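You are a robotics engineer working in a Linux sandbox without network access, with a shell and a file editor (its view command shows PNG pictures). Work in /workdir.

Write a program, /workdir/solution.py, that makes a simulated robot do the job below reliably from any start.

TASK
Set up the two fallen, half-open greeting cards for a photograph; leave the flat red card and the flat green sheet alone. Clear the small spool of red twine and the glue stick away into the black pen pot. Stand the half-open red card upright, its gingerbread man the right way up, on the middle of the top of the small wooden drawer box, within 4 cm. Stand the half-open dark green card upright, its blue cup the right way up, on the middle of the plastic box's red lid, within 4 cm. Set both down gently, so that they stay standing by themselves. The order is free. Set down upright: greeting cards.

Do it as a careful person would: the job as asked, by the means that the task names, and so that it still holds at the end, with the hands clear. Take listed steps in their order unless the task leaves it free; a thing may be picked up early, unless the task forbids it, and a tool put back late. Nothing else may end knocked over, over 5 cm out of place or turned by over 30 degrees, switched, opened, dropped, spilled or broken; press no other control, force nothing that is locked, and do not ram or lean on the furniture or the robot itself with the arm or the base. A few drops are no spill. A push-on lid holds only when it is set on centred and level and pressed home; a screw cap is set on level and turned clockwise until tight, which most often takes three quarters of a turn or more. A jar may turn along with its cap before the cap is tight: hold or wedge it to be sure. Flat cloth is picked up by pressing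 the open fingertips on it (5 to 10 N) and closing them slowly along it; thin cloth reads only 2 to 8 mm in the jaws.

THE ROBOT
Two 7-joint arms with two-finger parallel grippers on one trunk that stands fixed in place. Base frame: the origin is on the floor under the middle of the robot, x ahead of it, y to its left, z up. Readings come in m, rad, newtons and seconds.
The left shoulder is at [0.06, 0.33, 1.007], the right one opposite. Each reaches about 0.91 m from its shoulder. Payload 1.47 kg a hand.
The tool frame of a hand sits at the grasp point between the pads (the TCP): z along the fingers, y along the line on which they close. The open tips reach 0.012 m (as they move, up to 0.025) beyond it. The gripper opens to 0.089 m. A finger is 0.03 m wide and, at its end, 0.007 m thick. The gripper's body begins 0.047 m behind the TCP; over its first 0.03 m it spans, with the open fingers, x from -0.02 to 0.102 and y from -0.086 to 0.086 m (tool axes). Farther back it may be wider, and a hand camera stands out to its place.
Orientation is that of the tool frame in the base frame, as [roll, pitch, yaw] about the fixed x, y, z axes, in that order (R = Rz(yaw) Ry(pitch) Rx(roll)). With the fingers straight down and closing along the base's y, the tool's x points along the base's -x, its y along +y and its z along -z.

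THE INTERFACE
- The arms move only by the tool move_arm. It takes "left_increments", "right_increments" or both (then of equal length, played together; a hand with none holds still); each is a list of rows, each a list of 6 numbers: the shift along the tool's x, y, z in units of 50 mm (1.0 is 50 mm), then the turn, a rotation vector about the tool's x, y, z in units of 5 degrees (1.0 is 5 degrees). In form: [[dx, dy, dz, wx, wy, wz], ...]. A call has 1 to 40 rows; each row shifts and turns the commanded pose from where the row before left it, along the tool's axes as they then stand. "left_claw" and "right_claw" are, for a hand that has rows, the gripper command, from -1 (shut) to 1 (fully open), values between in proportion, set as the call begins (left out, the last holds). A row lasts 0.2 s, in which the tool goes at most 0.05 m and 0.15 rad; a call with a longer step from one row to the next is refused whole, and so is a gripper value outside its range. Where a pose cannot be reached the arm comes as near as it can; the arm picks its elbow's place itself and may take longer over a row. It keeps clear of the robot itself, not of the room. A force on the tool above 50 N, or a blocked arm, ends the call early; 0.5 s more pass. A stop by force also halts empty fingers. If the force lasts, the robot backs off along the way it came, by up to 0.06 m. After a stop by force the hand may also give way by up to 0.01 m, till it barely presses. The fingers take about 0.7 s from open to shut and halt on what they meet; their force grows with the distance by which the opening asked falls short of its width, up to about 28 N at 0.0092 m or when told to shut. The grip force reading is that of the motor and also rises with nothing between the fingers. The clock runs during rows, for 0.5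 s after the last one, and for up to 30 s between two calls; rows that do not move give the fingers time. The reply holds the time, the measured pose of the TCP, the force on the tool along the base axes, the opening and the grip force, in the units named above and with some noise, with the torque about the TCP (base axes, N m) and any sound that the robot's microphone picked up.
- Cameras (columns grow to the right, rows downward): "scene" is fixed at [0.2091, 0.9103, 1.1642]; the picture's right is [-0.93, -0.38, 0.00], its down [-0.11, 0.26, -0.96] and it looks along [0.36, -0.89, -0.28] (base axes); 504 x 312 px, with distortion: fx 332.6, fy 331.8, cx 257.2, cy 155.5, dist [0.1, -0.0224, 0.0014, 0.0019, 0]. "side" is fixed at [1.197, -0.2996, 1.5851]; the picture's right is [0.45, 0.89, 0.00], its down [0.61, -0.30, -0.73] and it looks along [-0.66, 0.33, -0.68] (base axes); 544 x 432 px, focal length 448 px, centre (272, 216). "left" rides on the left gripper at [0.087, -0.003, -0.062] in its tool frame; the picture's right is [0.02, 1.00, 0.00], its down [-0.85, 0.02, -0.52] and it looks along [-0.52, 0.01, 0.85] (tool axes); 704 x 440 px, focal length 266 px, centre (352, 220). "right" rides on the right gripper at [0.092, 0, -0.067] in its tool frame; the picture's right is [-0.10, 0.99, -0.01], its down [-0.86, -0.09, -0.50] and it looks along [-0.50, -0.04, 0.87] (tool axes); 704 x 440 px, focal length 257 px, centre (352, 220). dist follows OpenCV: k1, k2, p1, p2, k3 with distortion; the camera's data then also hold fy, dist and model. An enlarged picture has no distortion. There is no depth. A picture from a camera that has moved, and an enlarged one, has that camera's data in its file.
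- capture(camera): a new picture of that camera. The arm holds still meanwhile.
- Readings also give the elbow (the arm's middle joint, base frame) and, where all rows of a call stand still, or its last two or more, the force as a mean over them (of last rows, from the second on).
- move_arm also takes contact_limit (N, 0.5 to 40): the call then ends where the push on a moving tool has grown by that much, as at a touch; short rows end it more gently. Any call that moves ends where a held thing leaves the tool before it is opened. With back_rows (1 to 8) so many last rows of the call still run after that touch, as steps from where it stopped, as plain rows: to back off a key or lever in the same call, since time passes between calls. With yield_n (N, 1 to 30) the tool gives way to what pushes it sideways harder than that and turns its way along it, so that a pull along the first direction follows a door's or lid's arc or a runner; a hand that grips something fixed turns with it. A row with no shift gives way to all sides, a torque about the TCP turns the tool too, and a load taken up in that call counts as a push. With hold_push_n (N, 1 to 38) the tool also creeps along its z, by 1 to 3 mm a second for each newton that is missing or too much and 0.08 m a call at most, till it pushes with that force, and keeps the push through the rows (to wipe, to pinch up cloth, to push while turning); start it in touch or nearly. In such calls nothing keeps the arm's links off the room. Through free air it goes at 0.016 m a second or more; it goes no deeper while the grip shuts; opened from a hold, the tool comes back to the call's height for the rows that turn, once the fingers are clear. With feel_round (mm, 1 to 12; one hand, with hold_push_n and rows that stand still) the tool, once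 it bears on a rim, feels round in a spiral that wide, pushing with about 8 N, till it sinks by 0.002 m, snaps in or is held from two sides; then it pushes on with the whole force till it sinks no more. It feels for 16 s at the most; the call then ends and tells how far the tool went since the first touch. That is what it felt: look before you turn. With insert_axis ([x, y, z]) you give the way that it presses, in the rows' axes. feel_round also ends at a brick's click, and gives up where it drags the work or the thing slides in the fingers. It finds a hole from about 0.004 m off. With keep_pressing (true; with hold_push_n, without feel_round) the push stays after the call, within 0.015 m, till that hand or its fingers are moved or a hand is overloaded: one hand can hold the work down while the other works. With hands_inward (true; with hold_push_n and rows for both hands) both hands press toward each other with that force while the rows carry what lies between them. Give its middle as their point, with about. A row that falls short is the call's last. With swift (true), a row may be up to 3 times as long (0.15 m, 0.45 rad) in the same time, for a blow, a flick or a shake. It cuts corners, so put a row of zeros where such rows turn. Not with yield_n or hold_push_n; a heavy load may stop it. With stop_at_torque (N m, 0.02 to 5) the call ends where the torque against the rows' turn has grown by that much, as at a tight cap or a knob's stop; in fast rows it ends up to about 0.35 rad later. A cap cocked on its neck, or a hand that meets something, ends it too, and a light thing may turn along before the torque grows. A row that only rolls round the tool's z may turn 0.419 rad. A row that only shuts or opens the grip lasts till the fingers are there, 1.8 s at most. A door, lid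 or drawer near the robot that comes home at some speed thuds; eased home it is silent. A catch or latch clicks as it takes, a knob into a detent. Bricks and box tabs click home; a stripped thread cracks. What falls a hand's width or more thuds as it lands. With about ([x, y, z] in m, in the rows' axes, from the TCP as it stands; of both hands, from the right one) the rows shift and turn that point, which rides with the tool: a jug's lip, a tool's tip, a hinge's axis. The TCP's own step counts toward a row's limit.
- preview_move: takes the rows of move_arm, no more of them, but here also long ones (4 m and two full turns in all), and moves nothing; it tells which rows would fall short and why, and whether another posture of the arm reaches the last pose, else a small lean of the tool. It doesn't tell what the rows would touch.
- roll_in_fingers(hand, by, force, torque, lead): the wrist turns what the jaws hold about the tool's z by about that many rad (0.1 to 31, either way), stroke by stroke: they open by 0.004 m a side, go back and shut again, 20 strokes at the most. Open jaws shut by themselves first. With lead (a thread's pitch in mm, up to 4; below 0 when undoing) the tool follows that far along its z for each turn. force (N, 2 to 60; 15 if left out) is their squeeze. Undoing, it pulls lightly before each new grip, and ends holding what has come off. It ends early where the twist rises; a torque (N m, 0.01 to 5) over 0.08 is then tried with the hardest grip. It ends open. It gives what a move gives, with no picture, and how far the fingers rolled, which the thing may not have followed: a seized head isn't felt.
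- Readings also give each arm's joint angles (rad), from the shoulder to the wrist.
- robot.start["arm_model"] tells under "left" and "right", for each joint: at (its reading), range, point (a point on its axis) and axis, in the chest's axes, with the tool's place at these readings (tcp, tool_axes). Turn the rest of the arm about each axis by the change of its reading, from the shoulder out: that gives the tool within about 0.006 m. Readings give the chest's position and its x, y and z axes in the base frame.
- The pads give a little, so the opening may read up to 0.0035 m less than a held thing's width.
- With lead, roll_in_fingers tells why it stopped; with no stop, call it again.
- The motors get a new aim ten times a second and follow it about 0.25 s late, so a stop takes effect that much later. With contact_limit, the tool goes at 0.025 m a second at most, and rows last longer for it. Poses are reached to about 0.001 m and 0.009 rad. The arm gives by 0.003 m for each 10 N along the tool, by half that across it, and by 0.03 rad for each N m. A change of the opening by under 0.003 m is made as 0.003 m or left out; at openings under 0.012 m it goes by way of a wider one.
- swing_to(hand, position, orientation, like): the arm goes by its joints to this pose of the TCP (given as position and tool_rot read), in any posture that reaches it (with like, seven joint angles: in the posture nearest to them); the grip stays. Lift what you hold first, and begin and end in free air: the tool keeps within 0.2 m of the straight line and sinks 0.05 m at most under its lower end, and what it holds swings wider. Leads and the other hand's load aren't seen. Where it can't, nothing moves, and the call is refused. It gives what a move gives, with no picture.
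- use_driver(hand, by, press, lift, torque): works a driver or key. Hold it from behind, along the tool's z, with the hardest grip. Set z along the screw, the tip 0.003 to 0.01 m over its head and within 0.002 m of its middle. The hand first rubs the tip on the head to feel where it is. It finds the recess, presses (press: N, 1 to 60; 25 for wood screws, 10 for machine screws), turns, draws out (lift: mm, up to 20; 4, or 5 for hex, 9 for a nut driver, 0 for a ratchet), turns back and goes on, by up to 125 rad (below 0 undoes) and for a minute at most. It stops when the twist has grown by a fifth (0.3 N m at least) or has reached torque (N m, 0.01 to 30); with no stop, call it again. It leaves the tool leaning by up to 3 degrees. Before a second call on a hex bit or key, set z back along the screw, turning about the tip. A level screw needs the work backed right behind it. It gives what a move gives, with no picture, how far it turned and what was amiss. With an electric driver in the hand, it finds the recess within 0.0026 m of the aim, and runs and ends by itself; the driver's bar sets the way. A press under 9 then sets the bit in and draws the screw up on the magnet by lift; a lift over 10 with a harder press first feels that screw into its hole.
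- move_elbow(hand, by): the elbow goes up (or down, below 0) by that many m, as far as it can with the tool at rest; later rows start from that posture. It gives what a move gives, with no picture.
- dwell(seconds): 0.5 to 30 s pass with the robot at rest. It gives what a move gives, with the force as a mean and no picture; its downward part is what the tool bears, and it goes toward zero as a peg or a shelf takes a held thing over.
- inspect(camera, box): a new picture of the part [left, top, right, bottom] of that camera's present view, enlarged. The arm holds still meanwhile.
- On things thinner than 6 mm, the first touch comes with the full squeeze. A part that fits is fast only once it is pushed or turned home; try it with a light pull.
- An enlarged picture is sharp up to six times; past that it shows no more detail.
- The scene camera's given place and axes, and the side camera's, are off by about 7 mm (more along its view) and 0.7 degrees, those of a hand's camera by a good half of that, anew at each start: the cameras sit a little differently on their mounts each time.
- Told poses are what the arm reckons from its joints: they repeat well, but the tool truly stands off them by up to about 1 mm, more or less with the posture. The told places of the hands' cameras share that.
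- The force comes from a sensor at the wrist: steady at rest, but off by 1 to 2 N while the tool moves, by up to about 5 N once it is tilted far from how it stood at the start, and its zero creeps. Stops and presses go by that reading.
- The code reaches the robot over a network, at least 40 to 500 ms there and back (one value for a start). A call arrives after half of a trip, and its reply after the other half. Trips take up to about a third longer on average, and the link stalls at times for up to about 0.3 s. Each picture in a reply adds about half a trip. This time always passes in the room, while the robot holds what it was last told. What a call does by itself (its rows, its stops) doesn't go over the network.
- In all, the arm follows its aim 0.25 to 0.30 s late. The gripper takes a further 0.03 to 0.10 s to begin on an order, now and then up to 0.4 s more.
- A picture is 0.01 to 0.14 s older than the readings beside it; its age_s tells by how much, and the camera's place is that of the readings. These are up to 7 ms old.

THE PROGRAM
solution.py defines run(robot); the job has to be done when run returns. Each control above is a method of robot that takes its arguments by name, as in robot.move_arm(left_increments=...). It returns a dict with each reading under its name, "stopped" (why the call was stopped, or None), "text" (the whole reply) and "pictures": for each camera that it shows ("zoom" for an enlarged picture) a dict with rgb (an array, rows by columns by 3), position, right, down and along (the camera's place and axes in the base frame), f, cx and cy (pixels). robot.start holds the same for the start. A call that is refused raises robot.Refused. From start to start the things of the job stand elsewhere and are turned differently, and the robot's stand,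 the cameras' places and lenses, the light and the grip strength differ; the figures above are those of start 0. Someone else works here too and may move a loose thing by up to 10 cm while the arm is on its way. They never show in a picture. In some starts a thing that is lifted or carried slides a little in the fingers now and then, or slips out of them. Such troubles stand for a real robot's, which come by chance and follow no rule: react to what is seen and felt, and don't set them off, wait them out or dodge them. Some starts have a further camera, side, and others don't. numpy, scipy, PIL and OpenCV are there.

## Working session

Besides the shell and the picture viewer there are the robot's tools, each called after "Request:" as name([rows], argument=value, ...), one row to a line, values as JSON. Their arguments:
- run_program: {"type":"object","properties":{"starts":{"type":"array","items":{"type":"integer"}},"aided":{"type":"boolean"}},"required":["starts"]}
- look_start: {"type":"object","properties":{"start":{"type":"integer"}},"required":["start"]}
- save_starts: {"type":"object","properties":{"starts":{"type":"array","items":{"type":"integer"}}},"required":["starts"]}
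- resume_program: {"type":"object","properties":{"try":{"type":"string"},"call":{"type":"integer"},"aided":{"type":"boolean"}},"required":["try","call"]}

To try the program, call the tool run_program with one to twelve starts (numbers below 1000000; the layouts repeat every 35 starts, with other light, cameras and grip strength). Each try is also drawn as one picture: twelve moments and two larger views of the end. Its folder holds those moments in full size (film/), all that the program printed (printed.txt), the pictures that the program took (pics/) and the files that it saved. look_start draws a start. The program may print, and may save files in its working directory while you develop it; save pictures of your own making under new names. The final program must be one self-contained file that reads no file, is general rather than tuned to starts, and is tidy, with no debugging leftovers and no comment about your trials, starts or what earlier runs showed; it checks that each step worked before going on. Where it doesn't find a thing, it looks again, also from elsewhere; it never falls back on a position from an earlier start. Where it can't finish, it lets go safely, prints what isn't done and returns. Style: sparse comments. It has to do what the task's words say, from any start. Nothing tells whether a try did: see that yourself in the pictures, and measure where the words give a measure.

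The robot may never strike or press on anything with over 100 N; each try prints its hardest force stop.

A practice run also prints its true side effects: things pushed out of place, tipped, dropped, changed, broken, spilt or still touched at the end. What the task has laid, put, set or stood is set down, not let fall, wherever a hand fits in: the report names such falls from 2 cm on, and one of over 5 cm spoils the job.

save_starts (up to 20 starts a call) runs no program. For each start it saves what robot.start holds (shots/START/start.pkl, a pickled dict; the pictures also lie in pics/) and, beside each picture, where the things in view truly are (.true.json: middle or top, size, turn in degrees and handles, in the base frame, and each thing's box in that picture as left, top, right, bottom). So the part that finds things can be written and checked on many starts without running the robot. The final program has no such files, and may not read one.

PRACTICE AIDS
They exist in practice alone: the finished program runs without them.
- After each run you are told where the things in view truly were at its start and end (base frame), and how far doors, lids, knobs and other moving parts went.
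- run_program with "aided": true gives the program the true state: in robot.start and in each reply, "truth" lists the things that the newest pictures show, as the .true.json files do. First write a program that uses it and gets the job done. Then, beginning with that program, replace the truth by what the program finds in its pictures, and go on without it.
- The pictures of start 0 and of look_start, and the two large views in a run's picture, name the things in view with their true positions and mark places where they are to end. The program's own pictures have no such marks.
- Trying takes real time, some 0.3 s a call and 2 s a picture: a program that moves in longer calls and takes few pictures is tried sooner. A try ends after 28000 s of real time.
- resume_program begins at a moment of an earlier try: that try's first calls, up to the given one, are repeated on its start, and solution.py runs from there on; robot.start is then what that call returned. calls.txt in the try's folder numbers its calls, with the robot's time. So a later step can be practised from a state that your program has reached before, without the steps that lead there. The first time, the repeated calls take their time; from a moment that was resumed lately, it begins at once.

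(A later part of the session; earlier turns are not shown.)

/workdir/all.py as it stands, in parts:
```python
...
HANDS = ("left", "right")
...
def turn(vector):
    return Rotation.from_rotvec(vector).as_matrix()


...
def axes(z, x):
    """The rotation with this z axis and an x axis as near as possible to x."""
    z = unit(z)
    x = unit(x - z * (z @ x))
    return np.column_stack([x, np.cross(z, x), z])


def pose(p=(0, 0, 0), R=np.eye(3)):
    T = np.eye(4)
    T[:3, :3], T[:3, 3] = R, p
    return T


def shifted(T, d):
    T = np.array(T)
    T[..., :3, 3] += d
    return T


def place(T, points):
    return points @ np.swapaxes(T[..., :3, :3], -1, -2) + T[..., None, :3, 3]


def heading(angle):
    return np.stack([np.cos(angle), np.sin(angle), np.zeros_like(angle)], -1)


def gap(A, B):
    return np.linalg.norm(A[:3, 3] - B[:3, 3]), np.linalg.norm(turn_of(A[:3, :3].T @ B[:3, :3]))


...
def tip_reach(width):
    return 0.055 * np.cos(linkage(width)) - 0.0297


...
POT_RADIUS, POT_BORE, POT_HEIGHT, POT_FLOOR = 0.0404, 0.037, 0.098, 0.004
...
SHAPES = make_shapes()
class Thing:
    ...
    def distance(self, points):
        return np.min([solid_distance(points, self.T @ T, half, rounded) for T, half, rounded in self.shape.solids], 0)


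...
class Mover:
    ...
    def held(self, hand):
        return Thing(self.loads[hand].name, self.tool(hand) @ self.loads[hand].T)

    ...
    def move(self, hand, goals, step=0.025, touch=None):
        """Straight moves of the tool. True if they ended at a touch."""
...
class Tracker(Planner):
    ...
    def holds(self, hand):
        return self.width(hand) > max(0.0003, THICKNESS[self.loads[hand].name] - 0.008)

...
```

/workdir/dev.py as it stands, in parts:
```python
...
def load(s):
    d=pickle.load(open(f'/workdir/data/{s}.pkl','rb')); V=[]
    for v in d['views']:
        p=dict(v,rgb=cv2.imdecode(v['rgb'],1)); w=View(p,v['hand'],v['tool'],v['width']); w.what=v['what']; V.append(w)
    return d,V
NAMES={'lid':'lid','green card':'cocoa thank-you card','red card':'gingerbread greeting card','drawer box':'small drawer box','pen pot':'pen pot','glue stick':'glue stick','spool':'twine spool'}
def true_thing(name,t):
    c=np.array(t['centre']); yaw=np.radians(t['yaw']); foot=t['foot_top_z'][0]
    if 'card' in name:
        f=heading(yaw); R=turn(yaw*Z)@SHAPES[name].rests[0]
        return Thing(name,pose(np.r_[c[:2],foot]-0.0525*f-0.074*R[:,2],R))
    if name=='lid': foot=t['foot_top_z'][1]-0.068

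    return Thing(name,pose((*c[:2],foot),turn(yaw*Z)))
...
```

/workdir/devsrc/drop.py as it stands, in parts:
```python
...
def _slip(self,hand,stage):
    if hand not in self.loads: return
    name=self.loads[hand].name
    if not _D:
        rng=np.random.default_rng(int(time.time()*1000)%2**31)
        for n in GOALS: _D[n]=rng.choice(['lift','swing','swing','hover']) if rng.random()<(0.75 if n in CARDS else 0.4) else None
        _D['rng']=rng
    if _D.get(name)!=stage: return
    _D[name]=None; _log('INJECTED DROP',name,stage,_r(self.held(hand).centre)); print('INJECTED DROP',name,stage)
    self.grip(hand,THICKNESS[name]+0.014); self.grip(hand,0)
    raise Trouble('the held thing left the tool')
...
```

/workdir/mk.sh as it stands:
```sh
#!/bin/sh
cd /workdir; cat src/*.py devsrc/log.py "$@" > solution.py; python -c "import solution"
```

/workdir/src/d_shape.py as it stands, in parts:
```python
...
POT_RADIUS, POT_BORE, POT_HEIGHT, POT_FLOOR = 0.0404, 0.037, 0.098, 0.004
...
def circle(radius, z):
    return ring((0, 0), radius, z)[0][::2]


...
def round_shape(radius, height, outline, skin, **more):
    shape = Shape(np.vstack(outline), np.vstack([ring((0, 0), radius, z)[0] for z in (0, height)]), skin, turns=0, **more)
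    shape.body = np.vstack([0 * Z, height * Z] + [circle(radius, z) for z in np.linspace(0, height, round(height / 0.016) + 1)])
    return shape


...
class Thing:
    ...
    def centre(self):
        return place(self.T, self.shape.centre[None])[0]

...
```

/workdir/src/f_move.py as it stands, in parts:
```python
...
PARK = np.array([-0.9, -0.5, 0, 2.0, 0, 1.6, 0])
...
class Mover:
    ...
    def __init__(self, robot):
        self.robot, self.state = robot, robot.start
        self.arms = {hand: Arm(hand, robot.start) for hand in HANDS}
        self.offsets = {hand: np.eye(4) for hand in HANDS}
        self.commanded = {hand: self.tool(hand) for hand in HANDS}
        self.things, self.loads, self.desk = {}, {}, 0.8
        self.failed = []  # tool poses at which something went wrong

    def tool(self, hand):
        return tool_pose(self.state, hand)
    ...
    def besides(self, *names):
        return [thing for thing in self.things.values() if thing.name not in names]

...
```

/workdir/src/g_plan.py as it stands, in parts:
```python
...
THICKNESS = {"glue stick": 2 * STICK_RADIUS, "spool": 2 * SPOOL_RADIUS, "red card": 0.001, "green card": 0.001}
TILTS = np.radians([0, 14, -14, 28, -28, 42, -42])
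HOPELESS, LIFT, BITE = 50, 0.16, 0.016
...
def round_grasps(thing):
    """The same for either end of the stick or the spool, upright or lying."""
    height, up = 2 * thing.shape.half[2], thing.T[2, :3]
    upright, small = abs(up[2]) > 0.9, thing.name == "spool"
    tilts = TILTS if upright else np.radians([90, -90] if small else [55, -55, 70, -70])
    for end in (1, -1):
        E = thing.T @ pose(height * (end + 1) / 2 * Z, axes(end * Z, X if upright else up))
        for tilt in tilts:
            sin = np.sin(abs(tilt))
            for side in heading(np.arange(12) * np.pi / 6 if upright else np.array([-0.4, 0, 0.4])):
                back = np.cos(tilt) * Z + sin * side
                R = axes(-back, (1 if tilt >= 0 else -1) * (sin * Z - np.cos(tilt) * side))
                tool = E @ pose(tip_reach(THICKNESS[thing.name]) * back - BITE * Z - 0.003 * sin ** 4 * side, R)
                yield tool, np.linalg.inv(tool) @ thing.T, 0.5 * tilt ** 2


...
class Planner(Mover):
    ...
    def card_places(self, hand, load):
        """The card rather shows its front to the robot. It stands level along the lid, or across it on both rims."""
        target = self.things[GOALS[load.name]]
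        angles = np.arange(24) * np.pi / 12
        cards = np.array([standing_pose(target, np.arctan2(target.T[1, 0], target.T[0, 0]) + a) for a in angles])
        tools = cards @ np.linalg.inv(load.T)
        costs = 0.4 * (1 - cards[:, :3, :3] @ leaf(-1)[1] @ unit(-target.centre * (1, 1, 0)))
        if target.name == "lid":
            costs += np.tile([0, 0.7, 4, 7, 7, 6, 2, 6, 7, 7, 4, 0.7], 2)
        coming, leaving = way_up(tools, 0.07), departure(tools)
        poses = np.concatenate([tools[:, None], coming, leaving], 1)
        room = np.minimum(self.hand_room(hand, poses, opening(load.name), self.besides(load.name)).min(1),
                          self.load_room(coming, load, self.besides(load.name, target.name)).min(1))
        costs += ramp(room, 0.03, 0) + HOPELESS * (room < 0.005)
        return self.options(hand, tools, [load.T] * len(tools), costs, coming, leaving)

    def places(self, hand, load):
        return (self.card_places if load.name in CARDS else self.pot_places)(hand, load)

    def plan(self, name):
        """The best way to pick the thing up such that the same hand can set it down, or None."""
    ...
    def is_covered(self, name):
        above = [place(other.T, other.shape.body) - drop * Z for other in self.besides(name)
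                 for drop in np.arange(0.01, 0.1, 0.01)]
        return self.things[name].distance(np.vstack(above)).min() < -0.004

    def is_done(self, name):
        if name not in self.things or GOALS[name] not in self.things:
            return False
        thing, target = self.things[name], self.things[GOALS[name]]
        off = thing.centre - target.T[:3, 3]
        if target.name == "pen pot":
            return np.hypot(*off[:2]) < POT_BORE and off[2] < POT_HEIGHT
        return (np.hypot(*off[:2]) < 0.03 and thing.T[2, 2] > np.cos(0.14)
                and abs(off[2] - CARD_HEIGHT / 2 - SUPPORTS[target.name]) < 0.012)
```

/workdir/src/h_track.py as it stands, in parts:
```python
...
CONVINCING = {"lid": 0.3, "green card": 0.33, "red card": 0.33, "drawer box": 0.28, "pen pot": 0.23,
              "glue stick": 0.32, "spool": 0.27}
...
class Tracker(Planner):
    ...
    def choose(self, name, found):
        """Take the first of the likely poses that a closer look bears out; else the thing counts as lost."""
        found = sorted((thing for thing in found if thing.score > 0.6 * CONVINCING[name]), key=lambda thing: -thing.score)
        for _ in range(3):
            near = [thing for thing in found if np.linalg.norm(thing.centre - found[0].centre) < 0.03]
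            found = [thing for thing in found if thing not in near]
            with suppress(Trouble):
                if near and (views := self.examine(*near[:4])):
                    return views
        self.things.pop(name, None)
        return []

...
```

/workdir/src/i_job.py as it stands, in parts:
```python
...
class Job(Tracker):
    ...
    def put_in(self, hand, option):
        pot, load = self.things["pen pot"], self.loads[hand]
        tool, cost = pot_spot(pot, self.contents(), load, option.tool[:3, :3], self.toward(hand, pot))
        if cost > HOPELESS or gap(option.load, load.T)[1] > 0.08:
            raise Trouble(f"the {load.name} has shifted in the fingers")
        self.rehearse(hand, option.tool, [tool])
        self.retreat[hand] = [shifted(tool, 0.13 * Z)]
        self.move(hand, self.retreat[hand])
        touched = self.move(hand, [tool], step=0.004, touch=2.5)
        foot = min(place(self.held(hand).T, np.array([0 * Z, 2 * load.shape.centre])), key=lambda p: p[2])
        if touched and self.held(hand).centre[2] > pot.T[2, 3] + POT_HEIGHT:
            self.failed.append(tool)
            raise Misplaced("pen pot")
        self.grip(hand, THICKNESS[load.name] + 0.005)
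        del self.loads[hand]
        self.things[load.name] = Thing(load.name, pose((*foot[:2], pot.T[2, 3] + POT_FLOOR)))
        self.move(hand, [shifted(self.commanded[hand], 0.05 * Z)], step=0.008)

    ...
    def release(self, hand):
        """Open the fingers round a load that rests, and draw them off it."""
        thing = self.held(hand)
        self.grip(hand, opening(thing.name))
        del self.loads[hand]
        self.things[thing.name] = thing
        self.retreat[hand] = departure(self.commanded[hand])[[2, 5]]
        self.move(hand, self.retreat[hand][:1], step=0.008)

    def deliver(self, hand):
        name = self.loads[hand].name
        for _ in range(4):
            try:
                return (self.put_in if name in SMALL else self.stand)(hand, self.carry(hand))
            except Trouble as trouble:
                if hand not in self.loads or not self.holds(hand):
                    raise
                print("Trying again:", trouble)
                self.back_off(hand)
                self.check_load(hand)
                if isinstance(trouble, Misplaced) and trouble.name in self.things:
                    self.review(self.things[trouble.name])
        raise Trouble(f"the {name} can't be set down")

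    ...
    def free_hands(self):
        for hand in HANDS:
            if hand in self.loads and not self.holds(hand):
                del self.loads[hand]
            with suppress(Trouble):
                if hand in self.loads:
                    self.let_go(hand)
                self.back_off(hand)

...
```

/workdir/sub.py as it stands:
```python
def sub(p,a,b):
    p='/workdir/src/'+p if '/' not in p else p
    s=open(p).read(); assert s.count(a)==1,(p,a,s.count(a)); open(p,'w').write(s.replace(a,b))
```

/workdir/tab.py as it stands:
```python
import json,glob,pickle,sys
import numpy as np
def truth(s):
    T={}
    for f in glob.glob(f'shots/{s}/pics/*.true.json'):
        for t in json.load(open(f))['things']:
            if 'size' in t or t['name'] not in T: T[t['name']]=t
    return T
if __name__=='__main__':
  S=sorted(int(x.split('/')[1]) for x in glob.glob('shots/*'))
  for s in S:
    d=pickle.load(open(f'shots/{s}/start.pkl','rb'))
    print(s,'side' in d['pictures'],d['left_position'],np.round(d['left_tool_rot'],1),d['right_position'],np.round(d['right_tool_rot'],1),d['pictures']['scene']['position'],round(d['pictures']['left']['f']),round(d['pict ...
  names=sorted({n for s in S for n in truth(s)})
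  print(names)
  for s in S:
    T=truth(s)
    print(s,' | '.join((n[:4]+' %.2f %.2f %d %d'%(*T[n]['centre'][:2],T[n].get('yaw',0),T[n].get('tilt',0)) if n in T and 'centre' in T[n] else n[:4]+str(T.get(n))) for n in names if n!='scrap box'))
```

View /workdir/v/a.png

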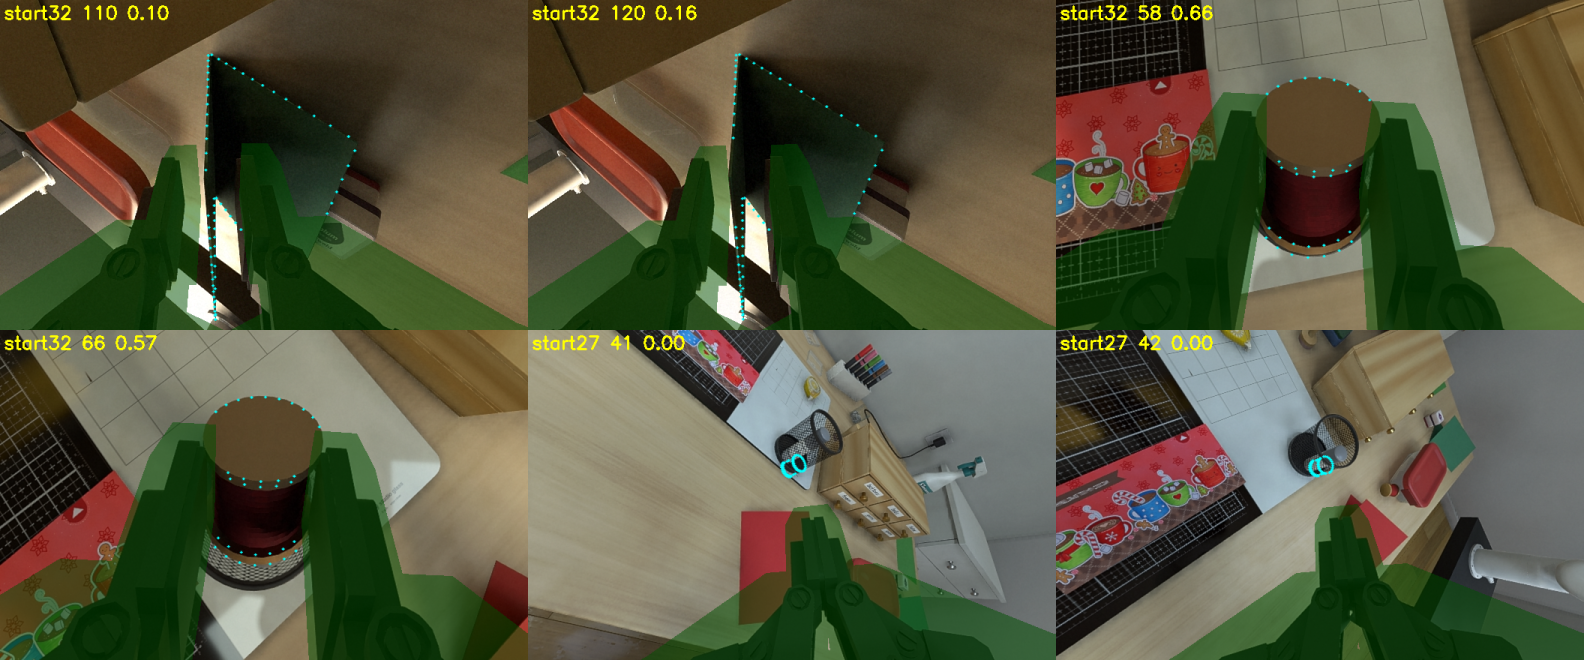

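```bash
cd /workdir && python - <<'E'
from sub import sub
sub('g_plan.py','''    tilts = TILTS if upright else np.radians([90, -90] if small else [55, -55, 70, -70])
    for end in (1, -1):
        E = thing.T @ pose(height * (end + 1) / 2 * Z, axes(end * Z, X if upright else up))
        for tilt in tilts:
            sin = np.sin(abs(tilt))
            for side in heading(np.arange(12) * np.pi / 6 if upright else np.array([-0.4, 0, 0.4])):
                back = np.cos(tilt) * Z + sin * side
                R = axes(-back, (1 if tilt >= 0 else -1) * (sin * Z - np.cos(tilt) * side))
                tool = E @ pose(tip_reach(THICKNESS[thing.name]) * back - BITE * Z - 0.003 * sin ** 4 * side, R)
                yield tool, np.linalg.inv(tool) @ thing.T, 0.5 * tilt ** 2
''','''    if upright:
        ways = product(TILTS, heading(np.arange(12) * np.pi / 6), [(0, 0)])
    else:
        tilts = np.radians([90, -90, 70, -70] if thing.name == "spool" else [55, -55, 70, -70])
        ways = product(tilts, heading(np.array([-0.4, 0, 0.4])), [(0.009, 0), (0.003, 4)])
    for end, (tilt, side, deeper, cost) in product((1, -1), ways):
        E = thing.T @ pose(height * (end + 1) / 2 * Z, axes(end * Z, X if upright else up))
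        sin = np.sin(abs(tilt))
        back = np.cos(tilt) * Z + sin * side
        R = axes(-back, (1 if tilt >= 0 else -1) * (sin * Z - np.cos(tilt) * side))
        tool = E @ pose(tip_reach(THICKNESS[thing.name]) * back - BITE * Z - deeper * sin ** 4 * side, R)
        yield tool, np.linalg.inv(tool) @ thing.T, cost + 0.5 * tilt ** 2
''')
sub('g_plan.py','''    upright, small = abs(up[2]) > 0.9, thing.name == "spool"
''','''    upright = abs(up[2]) > 0.9
''')
sub('d_shape.py','''    shape.body = np.vstack([0 * Z, height * Z] + [circle(radius, z) for z in np.linspace(0, height, round(height / 0.016) + 1)])
''','''    rings = [circle(radius, z) for z in np.linspace(0, height, round(height / 0.016) + 1)]
    shape.body = np.vstack([0 * Z, height * Z, circle(radius / 2, 0)[::2], circle(radius / 2, height)[::2], *rings])
''')
sub('i_job.py','''        touched = self.move(hand, [tool], step=0.004, touch=2.5)
        foot = min(place(self.held(hand).T, np.array([0 * Z, 2 * load.shape.centre])), key=lambda p: p[2])
        if touched and self.held(hand).centre[2] > pot.T[2, 3] + POT_HEIGHT:
''','''        if not self.move(hand, [shifted(tool, 0.015 * Z)], step=0.004, touch=2.5):
            self.move(hand, [tool], step=0.0012, touch=2.5)
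        foot = min(place(self.held(hand).T, np.array([0 * Z, 2 * load.shape.centre])), key=lambda p: p[2])
        if gap(self.tool(hand), tool)[0] > 0.006 and self.held(hand).centre[2] > pot.T[2, 3] + POT_HEIGHT:
''')
sub('h_track.py',"thing.score > 0.6 * CONVINCING[name]), key","thing.score > 0.3 * CONVINCING[name]), key")
E
cat t11.py; grep -n "is_done" src/*.py
```

```text
from dev import *
from tab import truth
class Fake:
    def __init__(s,st): s.start=st
for s in [int(a) for a in sys.argv[1:]] or range(35):
    st=pickle.load(open(f'shots/{s}/start.pkl','rb')); T=truth(s)
    if not all(NAMES[n] in T for n in SHAPES): print(s,'missing',[n for n in SHAPES if NAMES[n] not in T]); continue
    P=Planner(Fake(st)); P.state=dict(st,**{h+'_joint angles':PARK for h in HANDS})
    P.things={n:true_thing(n,T[NAMES[n]]) for n in SHAPES}; P.desk=T['glue stick']['foot_top_z'][0]
    line=''
    for n in GOALS:
        t0=time.time(); p=P.plan(n)
        if p is None: line+=f' | {n[:3]} NONE'; continue
        load=Thing(n,p.load); o=min(P.places(p.hand,load),key=lambda o:o.cost+0.25*np.linalg.norm(o.hover-p.last))
        cov=P.is_covered(n); old=P.things[n]
        P.things[n]=th=Thing(n,o.tool@load.T); pot=P.things['pen pot']
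        line+=' | %s%s %s %.1f %.0fs '%(n[:3],'!'*int(cov),p.hand[0],p.cost,time.time()-t0)
        if 'card' in n: line+='a%d d%d s%d yaw%d'%(np.degrees(np.arcsin(-o.tool[2,2])),np.degrees(gap(p.tool@p.load,old.T)[1]),np.sign(o.tool[2,0]),np.degrees(np.arctan2(th.T[1,0],th.T[0,0])))
        else:
            fall=th.hull[:,2].min()-pot.T[2,3]-POT_FLOOR; foot=place(th.T,np.array([0*Z,2*th.shape.centre])); foot=foot[foot[:,2].argmin()]
            line+='t%d/%d l%d fall%d %s'%(np.degrees(np.arccos(min(1,-p.tool[2,2]))),np.degrees(np.arccos(min(1,-o.tool[2,2]))),np.degrees(np.arccos(min(1,abs(th.T[2,2])))),fall*1e3,np.round((foot-pot.centre)[:2]*1e3).astype(int))
            P.things[n]=Thing(n,pose((*foot[:2],pot.T[2,3]+POT_FLOOR)))
    print('%2d'%s,line,flush=True)
src/g_plan.py:162:        return [self.things[name] for name in SMALL if self.is_done(name)]
src/g_plan.py:223:    def is_done(self, name):
src/i_job.py:148:        pending = [name for name in GOALS if not self.is_done(name) and self.attempts[name] < ATTEMPTS]
src/i_job.py:191:                for name, goal in GOALS.items() if not self.is_done(name)]
```

```bash
cd /workdir && python - <<'E'
from sub import sub
sub('f_move.py','''        self.failed = []  # tool poses at which something went wrong
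''','''        self.failed = []  # tool poses at which something went wrong
        self.fallen = set()  # things that slipped out and haven't been set down since
''')
sub('g_plan.py','''        return (np.hypot(*off[:2]) < 0.03 and thing.T[2, 2] > np.cos(0.14)
''','''        return (name not in self.fallen and np.hypot(*off[:2]) < 0.03 and thing.T[2, 2] > np.cos(0.14)
''')
sub('i_job.py','''        self.things[thing.name] = thing
        self.retreat''','''        self.things[thing.name] = thing
        self.fallen.discard(thing.name)
        self.retreat''')
sub('i_job.py','''* (1, 1, 0)))
                del self.loads[hand]
''','''* (1, 1, 0)))
                self.fallen.add(self.loads.pop(hand).name)
''')
sub('i_job.py','''            if hand in self.loads and not self.holds(hand):
                del self.loads[hand]
''','''            if hand in self.loads and not self.holds(hand):
                self.fallen.add(self.loads.pop(hand).name)
''')
sub('i_job.py','''            except Trouble as trouble:
                print("Trying again:", trouble)
                self.free_hands()''','''            except (Trouble, self.robot.Refused) as trouble:
                print("Trying again:", trouble)
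                self.free_hands()''')
E
cat > t28.py <<'E'
# plans for a lying stick / spool
from dev import *
from tab import truth
class Fake:
    def __init__(s,st): s.start=st
name=sys.argv[1]; N=int(sys.argv[2])
for s in [int(a) for a in sys.argv[3:]]:
    rng=np.random.default_rng(s)
    st=pickle.load(open(f'shots/{s}/start.pkl','rb')); T=truth(s)
    P=Job(Fake(st)); P.state=dict(st,**{h+'_joint angles':PARK for h in HANDS})
    P.things={n:true_thing(n,T[NAMES[n]]) for n in SHAPES}; P.desk=T['glue stick']['foot_top_z'][0]; pot=P.things['pen pot']
    if name=='spool':
        p=P.plan('glue stick'); load=Thing('glue stick',p.load); o=P.places(p.hand,load)[0]; foot=place(o.tool@load.T,np.array([0*Z,2*load.shape.centre])); foot=foot[foot[:,2].argmin()]
        P.things['glue stick']=Thing('glue stick',pose((*foot[:2],pot.T[2,3]+POT_FLOOR)))
    t0=P.things[name]; line=''; n=0
    while n<N:
        th=Thing(name,pose(t0.T[:3,3]+rng.uniform(0.0,0.12)*heading(rng.uniform(0,2*np.pi))+t0.shape.half[0]*Z,turn(rng.uniform(0,6.3)*Z)@turn(np.pi/2*Y)))
        if min(o.distance(place(th.T,th.shape.body)).min() for o in P.besides(name))<0.004: continue
        n+=1; P.things[name]=th; t1=time.time(); p=P.plan(name)
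        line+=' %s%s(%.0fs)'%('c'*int(P.is_covered(name)),'NONE' if p is None else '%s%.0f'%(p.hand[0],p.cost),time.time()-t1)
    print('%2d'%s,line,flush=True)
E
(timeout 550 python t28.py spool 4 0 1 4 20 25 31 32 34 > /tmp/a.txt &  timeout 550 python t28.py "glue stick" 4 0 1 4 20 25 31 32 34 > /tmp/b.txt; wait); cat /tmp/a.txt /tmp/b.txt
```

```text
Traceback (most recent call last):
Traceback (most recent call last):
  File "/workdir/t28.py", line 19, in <module>
    n+=1; P.things[name]=th; t1=time.time(); p=P.plan(name)
                                               ~~~~~~^^^^^^
  File "all.py", line 1183, in plan
    for pick in self.picks(hand, self.things[name]):
                ~~~~~~~~~~^^^^^^^^^^^^^^^^^^^^^^^^^
  File "all.py", line 1129, in picks
    tools, loads, costs = map(np.array, zip(*(card_grasps if thing.name in CARDS else round_grasps)(thing)))
                                        ~~~^^^^^^^^^^^^^^^^^^^^^^^^^^^^^^^^^^^^^^^^^^^^^^^^^^^^^^^^^^^^^^^^
  File "all.py", line 1024, in round_grasps
    for end, (tilt, side, deeper, cost) in product((1, -1), ways):
             ^^^^^^^^^^^^^^^^^^^^^^^^^^
ValueError: not enough values to unpack (expected 4, got 3)
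  File "/workdir/t28.py", line 13, in <module>
    p=P.plan('glue stick'); load=Thing('glue stick',p.load); o=P.places(p.hand,load)[0]; foot=place(o.tool@load.T,np.array([0*Z,2*load.shape.centre])); foot=foot[foot[:,2].argmin()]
  File "all.py", line 1183, in plan
    for pick in self.picks(hand, self.things[name]):
                ~~~~~~~~~~^^^^^^^^^^^^^^^^^^^^^^^^^
  File "all.py", line 1129, in picks
    tools, loads, costs = map(np.array, zip(*(card_grasps if thing.name in CARDS else round_grasps)(thing)))
                                        ~~~^^^^^^^^^^^^^^^^^^^^^^^^^^^^^^^^^^^^^^^^^^^^^^^^^^^^^^^^^^^^^^^^
  File "all.py", line 1024, in round_grasps
    for end, (tilt, side, deeper, cost) in product((1, -1), ways):
             ^^^^^^^^^^^^^^^^^^^^^^^^^^
ValueError: not enough values to unpack (expected 4, got 3)
```

```bash
cd /workdir && (timeout 550 python t11.py $(seq 0 2 34) > /tmp/a.txt &  timeout 550 python t11.py $(seq 1 2 34) > /tmp/b.txt; wait); cat /tmp/a.txt /tmp/b.txt | sort -n | sed -E 's/ [0-9]+s / /g; s/ s1 / /g; s/ +/ /g'
```

```text
Traceback (most recent call last):
  File "/workdir/t11.py", line 12, in <module>
    t0=time.time(); p=P.plan(n)
                      ~~~~~~^^^
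  File "all.py", line 1183, in plan
    for pick in self.picks(hand, self.things[name]):
                ~~~~~~~~~~^^^^^^^^^^^^^^^^^^^^^^^^^
  File "all.py", line 1129, in picks
    tools, loads, costs = map(np.array, zip(*(card_grasps if thing.name in CARDS else round_grasps)(thing)))
                                        ~~~^^^^^^^^^^^^^^^^^^^^^^^^^^^^^^^^^^^^^^^^^^^^^^^^^^^^^^^^^^^^^^^^
  File "all.py", line 1024, in round_grasps
    for end, (tilt, side, deeper, cost) in product((1, -1), ways):
             ^^^^^^^^^^^^^^^^^^^^^^^^^^
ValueError: not enough values to unpack (expected 4, got 3)
Traceback (most recent call last):
  File "/workdir/t11.py", line 12, in <module>
    t0=time.time(); p=P.plan(n)
                      ~~~~~~^^^
  File "all.py", line 1183, in plan
    for pick in self.picks(hand, self.things[name]):
                ~~~~~~~~~~^^^^^^^^^^^^^^^^^^^^^^^^^
  File "all.py", line 1129, in picks
    tools, loads, costs = map(np.array, zip(*(card_grasps if thing.name in CARDS else round_grasps)(thing)))
                                        ~~~^^^^^^^^^^^^^^^^^^^^^^^^^^^^^^^^^^^^^^^^^^^^^^^^^^^^^^^^^^^^^^^^
  File "all.py", line 1024, in round_grasps
    for end, (tilt, side, deeper, cost) in product((1, -1), ways):
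             ^^^^^^^^^^^^^^^^^^^^^^^^^^
ValueError: not enough values to unpack (expected 4, got 3)
```

```bash
cd /workdir && sed -i 's/for end, (tilt, side, deeper, cost) in/for end, (tilt, side, (deeper, cost)) in/' src/g_plan.py && (timeout 250 python t28.py spool 4 0 1 4 20 25 31 32 34 > /tmp/a.txt 2>&1 &  timeout 250 python t28.py "glue stick" 4 0 1 4 20 25 31 32 34 > /tmp/b.txt 2>&1; wait); tail -n 8 /tmp/a.txt /tmp/b.txt; (timeout 300 python t11.py $(seq 0 2 34) > /tmp/a.txt 2>&1 &  timeout 300 python t11.py $(seq 1 2 34) > /tmp/b.txt 2>&1; wait); cat /tmp/a.txt /tmp/b.txt | sort -n | sed -E 's/ [0-9]+s / /g; s/ s1 / /g; s/ +/ /g; s/yaw-?[0-9]+//g; s/\[[^]]*\]//g'
```

```text
==> /tmp/a.txt <==
 0  l5(4s) l6(1s) NONE(0s) NONE(0s)
 1  r5(1s) l4(2s) l4(2s) l5(1s)
 4  l5(1s) l5(2s) l5(2s) l5(1s)
20  l4(2s) l5(3s) l5(2s) l5(1s)
25  l4(4s) l4(4s) NONE(0s) l5(2s)
31  l10(1s) l5(2s) l5(3s) l5(3s)
32  l5(5s) l5(2s) l5(2s) l5(2s)
34  l6(2s) l5(2s) l6(3s) l5(4s)

==> /tmp/b.txt <==
 0  l3(1s) l3(2s) l3(1s) l4(1s)
 1  l3(2s) l3(2s) l4(2s) l3(1s)
 4  l4(1s) l4(1s) l3(1s) l3(1s)
20  l3(2s) l3(1s) l3(2s) l3(2s)
25  l3(1s) l3(1s) l3(1s) l3(1s)
31  l3(1s) l3(1s) l4(1s) l4(1s)
32  l3(2s) l3(1s) r3(2s) l3(1s)
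34  l3(2s) l3(1s) l3(2s) r3(2s)
 0 | glu l 0.6 t14/5 l8 fall0  | spo l 2.5 t14/27 l13 fall68  | red r 1.6 a38 d0  | gre r 1.2 a30 d0 
 1 | glu l 1.5 t42/46 l4 fall0  | spo l 3.2 t27/42 l14 fall85  | red l 7.4 a8 d38  | gre r 1.2 a29 d0 
 2 | glu l 1.0 t27/19 l8 fall1  | spo l 2.5 t14/27 l14 fall68  | red r 2.2 a50 d18  | gre r 1.2 a30 d0 
 3 | glu l 0.8 t27/19 l8 fall0  | spo l 2.7 t14/27 l14 fall68  | red r 2.7 a50 d0  | gre r 1.2 a29 d0 
 4 | glu l 1.2 t27/36 l8 fall0  | spo l 3.5 t14/42 l27 fall81  | red l 2.2 a37 d0  | gre r 1.5 a30 d0 
 5 | glu l 0.8 t14/5 l8 fall0  | spo l 2.3 t14/14 l0 fall43  | red l 1.9 a37 d0  | gre r 3.9 a38 d9 
 6 | glu l 0.7 t27/19 l8 fall0  | spo l 2.3 t14/27 l14 fall46  | red r 1.9 a37 d9  | gre r 1.2 a30 d0 
 7 | glu l 0.6 t28/19 l8 fall0  | spo l 2.5 t14/27 l13 fall68  | red r 3.0 a50 d0  | gre r 1.2 a29 d0 
 8 | glu l 0.8 t27/19 l8 fall0  | spo l 2.4 t14/28 l14 fall68  | red r 1.5 a38 d9  | gre r 1.2 a29 d0 
 9 | glu r 0.6 t28/19 l8 fall0  | spo r 2.5 t14/27 l13 fall68  | red r 3.0 a50 d0  | gre r 1.2 a30 d0 
10 | glu l 0.5 t14/5 l8 fall0  | spo l 2.5 t14/27 l13 fall68  | red r 2.1 a38 d0  | gre r 1.2 a30 d0 
11 | glu l 0.8 t28/19 l8 fall0  | spo l 2.4 t14/27 l13 fall46  | red r 1.4 a38 d0  | gre r 1.2 a30 d0 
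12 | glu l 0.5 t14/5 l8 fall0  | spo l 2.2 t14/14 l0 fall43  | red r 1.9 a38 d0  | gre r 1.2 a29 d0 
13 | glu l 0.9 t27/36 l8 fall0  | spo l 2.8 t14/28 l14 fall81  | red r 3.0 a50 d0  | gre r 1.2 a30 d0 
14 | glu l 0.5 t14/5 l8 fall0  | spo l 2.2 t14/14 l0 fall43  | red l 2.7 a50 d0  | gre r 1.2 a30 d0 
15 | glu l 0.6 t27/19 l8 fall0  | spo l 2.4 t14/27 l14 fall46  | red r 1.4 a38 d0  | gre r 1.2 a30 d0 
16 | glu l 0.4 t14/5 l8 fall0  | spo l 2.5 t14/27 l14 fall68  | red l 2.9 a50 d0  | gre r 1.2 a30 d0 
17 | glu l 1.1 t27/36 l8 fall0  | spo l 2.9 t14/27 l14 fall81  | red r 3.6 a50 d0  | gre r 1.2 a30 d0 
18 | glu l 0.8 t28/19 l8 fall0  | spo l 2.5 t14/27 l13 fall68  | red r 2.6 a50 d0  | gre r 1.2 a30 d0 
19 | glu l 0.6 t14/5 l8 fall0  | spo l 2.7 t27/27 l0 fall50  | red l 7.1 a8 d38  | gre r 1.2 a29 d0 
20 | glu l 1.2 t27/36 l8 fall0  | spo l 2.8 t14/28 l14 fall81  | red r 1.4 a38 d0  | gre r 1.2 a30 d0 
21 | glu l 0.8 t27/19 l8 fall0  | spo l 2.6 t14/27 l14 fall66  | red r 1.6 a38 d9  | gre r 1.2 a30 d0 
22 | glu l 0.7 t28/19 l8 fall0  | spo l 2.4 t14/27 l13 fall46  | red r 1.7 a38 d9  | gre r 1.2 a30 d0 
23 | glu l 0.6 t14/5 l8 fall0  | spo l 2.5 t14/27 l13 fall68  | red l 2.8 a50 d9  | gre r 1.2 a29 d0 
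24 | glu l 0.7 t27/19 l8 fall0  | spo l 2.5 t14/27 l13 fall68  | red r 1.4 a38 d0  | gre r 1.2 a30 d0 
25 | glu l 0.8 t27/19 l8 fall0  | spo l 2.5 t14/27 l14 fall68  | red r 1.8 a38 d9  | gre r 1.2 a30 d0 
26 | glu r 1.1 t42/46 l4 fall0  | spo l 2.9 t14/27 l14 fall81  | red l 7.0 a8 d38  | gre r 1.2 a30 d0 
27 | glu l 0.6 t27/19 l8 fall0  | spo l 2.7 t27/27 l0 fall50  | red r 3.3 a50 d0  | gre r 1.2 a29 d0 
28 | glu l 0.6 t27/19 l8 fall0  | spo l 2.4 t14/14 l0 fall43  | red l 2.5 a50 d9  | gre r 1.2 a29 d0 
29 | glu l 1.1 t28/36 l8 fall0  | spo l 2.8 t14/28 l14 fall81  | red r 1.9 a37 d9  | gre r 1.2 a30 d0 
30 | glu r 0.3 t14/5 l8 fall0  | spo r 2.8 t27/27 l0 fall72  | red r 4.8 a38 d18  | gre r 1.2 a29 d0 
31 | glu l 1.0 t28/36 l8 fall0  | spo l 2.8 t14/28 l14 fall81  | red r 3.1 a50 d0  | gre r 1.2 a30 d0 
32 | glu l 0.6 t14/5 l8 fall0  | spo l 2.2 t14/14 l0 fall43  | red r 1.4 a38 d0  | gre r 1.2 a30 d0 
33 | glu l 1.1 t27/36 l8 fall0  | spo l 3.2 t14/27 l41 fall78  | red r 1.3 a30 d0  | gre r 1.2 a30 d0 
34 | glu l 0.4 t14/5 l8 fall0  | spo r 2.5 t14/27 l13 fall68  | red r 1.3 a30 d0  | gre r 1.2 a29 d0 
```

```bash
cd /workdir && rm -f runs/02[0-5]_*/pics/* runs/02[23]_*/views.pkl && sed -i 's/0.75 if n in CARDS else 0.4/0.7 if n in CARDS else 0.6/' devsrc/drop.py && ./mk.sh devsrc/drop.py
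```

```text
(no output)
```

Request:
run_program(starts=[1,13,17,20,33], aided=true)

```text
start 1: the program ran to its end; ended at 666 s after 427 calls; force stops 0; side effects: none; picture: runs/026_start1/film.png
truly, at the start (base frame, m): twine spool middle [0.662, 0.026, 0.774], turned -96.0 degrees; pen pot middle [0.869, 0.045, 0.814], turned 7.0 degrees; glue stick middle [0.529, 0.031, 0.807], turned -6.0 degrees; gingerbread greeting card middle [0.589, -0.027, 0.804], turned -81.0 degrees; small drawer box middle [0.774, -0.228, 0.822], turned -85.0 degrees; cocoa thank-you card middle [0.505, -0.438, 0.787], turned -72.0 degrees; lid middle [0.544, -0.193, 0.818], turned -92.0 degrees
truly, at the end (base frame, m): twine spool middle [1.178, 0.2, 0.774], turned -8.0 degrees; pen pot middle [0.869, 0.044, 0.814], turned 7.0 degrees; glue stick middle [0.852, 0.051, 0.817], turned -110.0 degrees; gingerbread greeting card middle [0.764, -0.237, 0.96], turned 139.0 degrees; small drawer box middle [0.774, -0.228, 0.822], turned -85.0 degrees; cocoa thank-you card middle [0.56, -0.196, 0.896], turned -108.0 degrees; lid middle [0.547, -0.188, 0.818], turned -93.0 degrees
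truly, parts that move: buttons drawer slides from 0 (shut) to 95 (open) mm: 0 at the start, 0 to 0 on the way, 0 at the end; foam drawer slides from 0 (shut) to 95 (open) mm: 0 at the start, 0 to 0 on the way, 0 at the end; bells drawer slides from 0 (shut) to 95 (open) mm: 0 at the start, 0 to 0 on the way, 0 at the end; pull tab slides from 0 (shut) to 12 (open) mm: 0 at the start, 0 to 0 on the way, 0 at the end; twine drawer slides from 0 (shut) to 95 (open) mm: 0 at the start, 0 to 0 on the way, 0 at the end; spare drawer slides from 0 (shut) to 95 (open) mm: 0 at the start, 0 to 0 on the way, 0 at the end; gems drawer slides from 0 (shut) to 95 (open) mm: 0 at the start, 0 to 0 on the way, 0 at the end; blending foam slides from 0 (shut) to 5 (open) mm: -0 at the start, -0 to -0 on the way, -0 at the end
INJECTED DROP glue stick swing
Trying again: the held thing left the tool
Trying again: the red card isn't where it should be
Trying again: the red card isn't where it should be
INJECTED DROP green card hover
Trying again: the held thing left the tool
INJECTED DROP spool swing
Trying again: the held thing left the tool
Not done: the spool isn't in the pen pot

start 13: the program ran to its end; ended at 604 s after 339 calls; force stops 0; side effects: shelf card was dropped, not set down; picture: runs/026_start13/film.png
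truly, at the start (base frame, m): twine spool middle [0.648, 0.039, 0.777], turned -94.0 degrees; pen pot middle [0.804, 0.065, 0.817], turned 172.0 degrees; glue stick middle [0.681, 0.219, 0.81], turned 57.0 degrees; gingerbread greeting card middle [0.534, 0.014, 0.79], turned -71.0 degrees; small drawer box middle [0.782, -0.203, 0.825], turned -93.0 degrees; cocoa thank-you card middle [0.511, -0.432, 0.79], turned -69.0 degrees; lid middle [0.551, -0.193, 0.821], turned -81.0 degrees
truly, at the end (base frame, m): twine spool middle [0.787, 0.07, 0.788], turned -106.0 degrees; pen pot middle [0.804, 0.064, 0.817], turned 172.0 degrees; glue stick middle [0.815, 0.044, 0.82], turned 71.0 degrees; gingerbread greeting card middle [0.694, 0.067, 0.796], turned -20.0 degrees; small drawer box middle [0.782, -0.203, 0.825], turned -93.0 degrees; cocoa thank-you card middle [0.564, -0.197, 0.9], turned -97.0 degrees; lid middle [0.551, -0.193, 0.821], turned -81.0 degrees
truly, parts that move: buttons drawer slides from 0 (shut) to 95 (open) mm: 0 at the start, 0 to 0 on the way, 0 at the end; bells drawer slides from 0 (shut) to 95 (open) mm: 0 at the start, 0 to 0 on the way, 0 at the end; foam drawer slides from 0 (shut) to 95 (open) mm: 0 at the start, 0 to 0 on the way, 0 at the end; gems drawer slides from 0 (shut) to 95 (open) mm: 0 at the start, 0 to 0 on the way, 0 at the end; pull tab slides from 0 (shut) to 12 (open) mm: 0 at the start, 0 to 0 on the way, 0 at the end; twine drawer slides from 0 (shut) to 95 (open) mm: 0 at the start, 0 to 0 on the way, 0 at the end; spare drawer slides from 0 (shut) to 95 (open) mm: 0 at the start, 0 to 0 on the way, 0 at the end; blending foam slides from 0 (shut) to 5 (open) mm: -0 at the start, -0 to -0 on the way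, -0 at the end
INJECTED DROP red card swing
Trying again: the held thing left the tool
INJECTED DROP green card swing
Trying again: the held thing left the tool
Trying again: the green card isn't where it should be
Not done: the red card isn't standing on the drawer box

start 17: the program ran to its end; ended at 544 s after 349 calls; force stops 0; side effects: none; picture: runs/026_start17/film.png
truly, at the start (base frame, m): twine spool middle [0.619, 0.126, 0.785], turned -89.0 degrees; pen pot middle [0.825, 0.176, 0.825], turned -4.0 degrees; glue stick middle [0.497, 0.263, 0.818], turned 76.0 degrees; gingerbread greeting card middle [0.507, 0.092, 0.797], turned -66.0 degrees; small drawer box middle [0.777, -0.105, 0.833], turned -88.0 degrees; cocoa thank-you card middle [0.52, -0.354, 0.797], turned -65.0 degrees; lid middle [0.536, -0.108, 0.829], turned -78.0 degrees
truly, at the end (base frame, m): twine spool middle [0.808, 0.186, 0.796], turned 60.0 degrees; pen pot middle [0.825, 0.175, 0.825], turned -4.0 degrees; glue stick middle [0.836, 0.174, 0.828], turned 37.0 degrees; gingerbread greeting card middle [0.781, -0.118, 0.971], turned -149.0 degrees; small drawer box middle [0.777, -0.105, 0.833], turned -88.0 degrees; cocoa thank-you card middle [0.55, -0.112, 0.907], turned -94.0 degrees; lid middle [0.536, -0.108, 0.829], turned -78.0 degrees
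truly, parts that move: pull tab slides from 0 (shut) to 12 (open) mm: 0 at the start, 0 to 0 on the way, 0 at the end; buttons drawer slides from 0 (shut) to 95 (open) mm: 0 at the start, 0 to 0 on the way, 0 at the end; bells drawer slides from 0 (shut) to 95 (open) mm: 0 at the start, 0 to 0 on the way, 0 at the end; foam drawer slides from 0 (shut) to 95 (open) mm: 0 at the start, 0 to 0 on the way, 0 at the end; twine drawer slides from 0 (shut) to 95 (open) mm: 0 at the start, 0 to 0 on the way, 0 at the end; gems drawer slides from 0 (shut) to 95 (open) mm: 0 at the start, 0 to 0 on the way, 0 at the end; spare drawer slides from 0 (shut) to 95 (open) mm: 0 at the start, 0 to 0 on the way, 0 at the end; blending foam slides from 0 (shut) to 5 (open) mm: -0 at the start, -0 to -0 on the way, -0 at the end
INJECTED DROP glue stick hover
Trying again: the held thing left the tool
INJECTED DROP spool swing
Trying again: the held thing left the tool
INJECTED DROP red card lift
Trying again: the held thing left the tool
Trying again: the green card isn't where it should be
INJECTED DROP green card swing
Trying again: the held thing left the tool
Trying again: the lid isn't where it should be
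All done.

start 20: the program ran to its end; ended at 718 s after 311 calls; force stops 0; side effects: shelf card was dropped, not set down; picture: runs/026_start20/film.png
truly, at the start (base frame, m): twine spool middle [0.633, 0.154, 0.767], turned -84.0 degrees; pen pot middle [0.838, 0.2, 0.807], turned -175.0 degrees; glue stick middle [0.414, 0.246, 0.8], turned 78.0 degrees; gingerbread greeting card middle [0.526, 0.108, 0.779], turned -61.0 degrees; small drawer box middle [0.803, -0.07, 0.815], turned -69.0 degrees; cocoa thank-you card middle [0.583, -0.334, 0.779], turned -59.0 degrees; lid middle [0.582, -0.091, 0.811], turned -96.0 degrees
truly, at the end (base frame, m): twine spool middle [0.826, 0.195, 0.778], turned -163.0 degrees; pen pot middle [0.835, 0.199, 0.807], turned -175.0 degrees; glue stick middle [0.852, 0.21, 0.81], turned 39.0 degrees; gingerbread greeting card middle [0.672, 0.15, 0.785], turned -9.0 degrees; small drawer box middle [0.803, -0.07, 0.815], turned -69.0 degrees; cocoa thank-you card middle [0.594, -0.099, 0.889], turned -112.0 degrees; lid middle [0.582, -0.091, 0.811], turned -96.0 degrees
truly, parts that move: pull tab slides from 0 (shut) to 12 (open) mm: 0 at the start, 0 to 0 on the way, 0 at the end; buttons drawer slides from 0 (shut) to 95 (open) mm: 0 at the start, 0 to 0 on the way, 0 at the end; bells drawer slides from 0 (shut) to 95 (open) mm: 0 at the start, 0 to 0 on the way, 0 at the end; foam drawer slides from 0 (shut) to 95 (open) mm: 0 at the start, 0 to 0 on the way, 0 at the end; twine drawer slides from 0 (shut) to 95 (open) mm: 0 at the start, 0 to 0 on the way, 0 at the end; gems drawer slides from 0 (shut) to 95 (open) mm: 0 at the start, 0 to 0 on the way, 0 at the end; spare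 drawer slides from 0 (shut) to 95 (open) mm: 0 at the start, 0 to 0 on the way, 0 at the end; blending foam slides from 0 (shut) to 5 (open) mm: -0 at the start, -0 to -0 on the way, -0 at the end
INJECTED DROP spool lift
Trying again: the held thing left the tool
INJECTED DROP red card swing
Trying again: the held thing left the tool
Not done: the red card isn't standing on the drawer box

start 33: the program ran to its end; ended at 544 s after 335 calls; force stops 0; side effects: twine on the floor; picture: runs/026_start33/film.png
truly, at the start (base frame, m): twine spool middle [0.602, 0.082, 0.778], turned -96.0 degrees; pen pot middle [0.807, 0.072, 0.818], turned 71.0 degrees; glue stick middle [0.406, 0.068, 0.811], turned -133.0 degrees; gingerbread greeting card middle [0.498, 0.065, 0.791], turned -79.0 degrees; small drawer box middle [0.717, -0.162, 0.826], turned -96.0 degrees; cocoa thank-you card middle [0.444, -0.382, 0.791], turned -72.0 degrees; lid middle [0.51, -0.132, 0.822], turned -107.0 degrees; scrap box middle [0.51, -0.132, 0.793], turned -107.0 degrees
truly, at the end (base frame, m): twine spool middle [-0.154, -0.325, 0.018], turned 5.0 degrees; pen pot middle [0.806, 0.072, 0.818], turned 72.0 degrees; glue stick middle [0.819, 0.053, 0.821], turned -70.0 degrees; gingerbread greeting card middle [0.723, -0.175, 0.964], turned -141.0 degrees; small drawer box middle [0.717, -0.162, 0.826], turned -96.0 degrees; cocoa thank-you card middle [0.518, -0.142, 0.9], turned -122.0 degrees; lid middle [0.51, -0.132, 0.822], turned -107.0 degrees
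truly, parts that move: pull tab slides from 0 (shut) to 12 (open) mm: 0 at the start, 0 to 0 on the way, 0 at the end; buttons drawer slides from 0 (shut) to 95 (open) mm: 0 at the start, 0 to 0 on the way, 0 at the end; bells drawer slides from 0 (shut) to 95 (open) mm: 0 at the start, 0 to 0 on the way, 0 at the end; foam drawer slides from 0 (shut) to 95 (open) mm: 0 at the start, 0 to 0 on the way, 0 at the end; gems drawer slides from 0 (shut) to 95 (open) mm: 0 at the start, 0 to 0 on the way, 0 at the end; twine drawer slides from 0 (shut) to 95 (open) mm: 0 at the start, 0 to 0 on the way, 0 at the end; spare drawer slides from 0 (shut) to 95 (open) mm: 0 at the start, 0 to 0 on the way, 0 at the end; glass cleaner spray trigger turns from 0 (shut) to 20 (open) degrees: -0 at the start, -0 to -0 on the way, -0 at the end
INJECTED DROP spool swing
Trying again: the held thing left the tool
Trying again: the red card isn't where it should be
INJECTED DROP green card swing
Trying again: the held thing left the tool
Not done: the spool isn't in the pen pot
```

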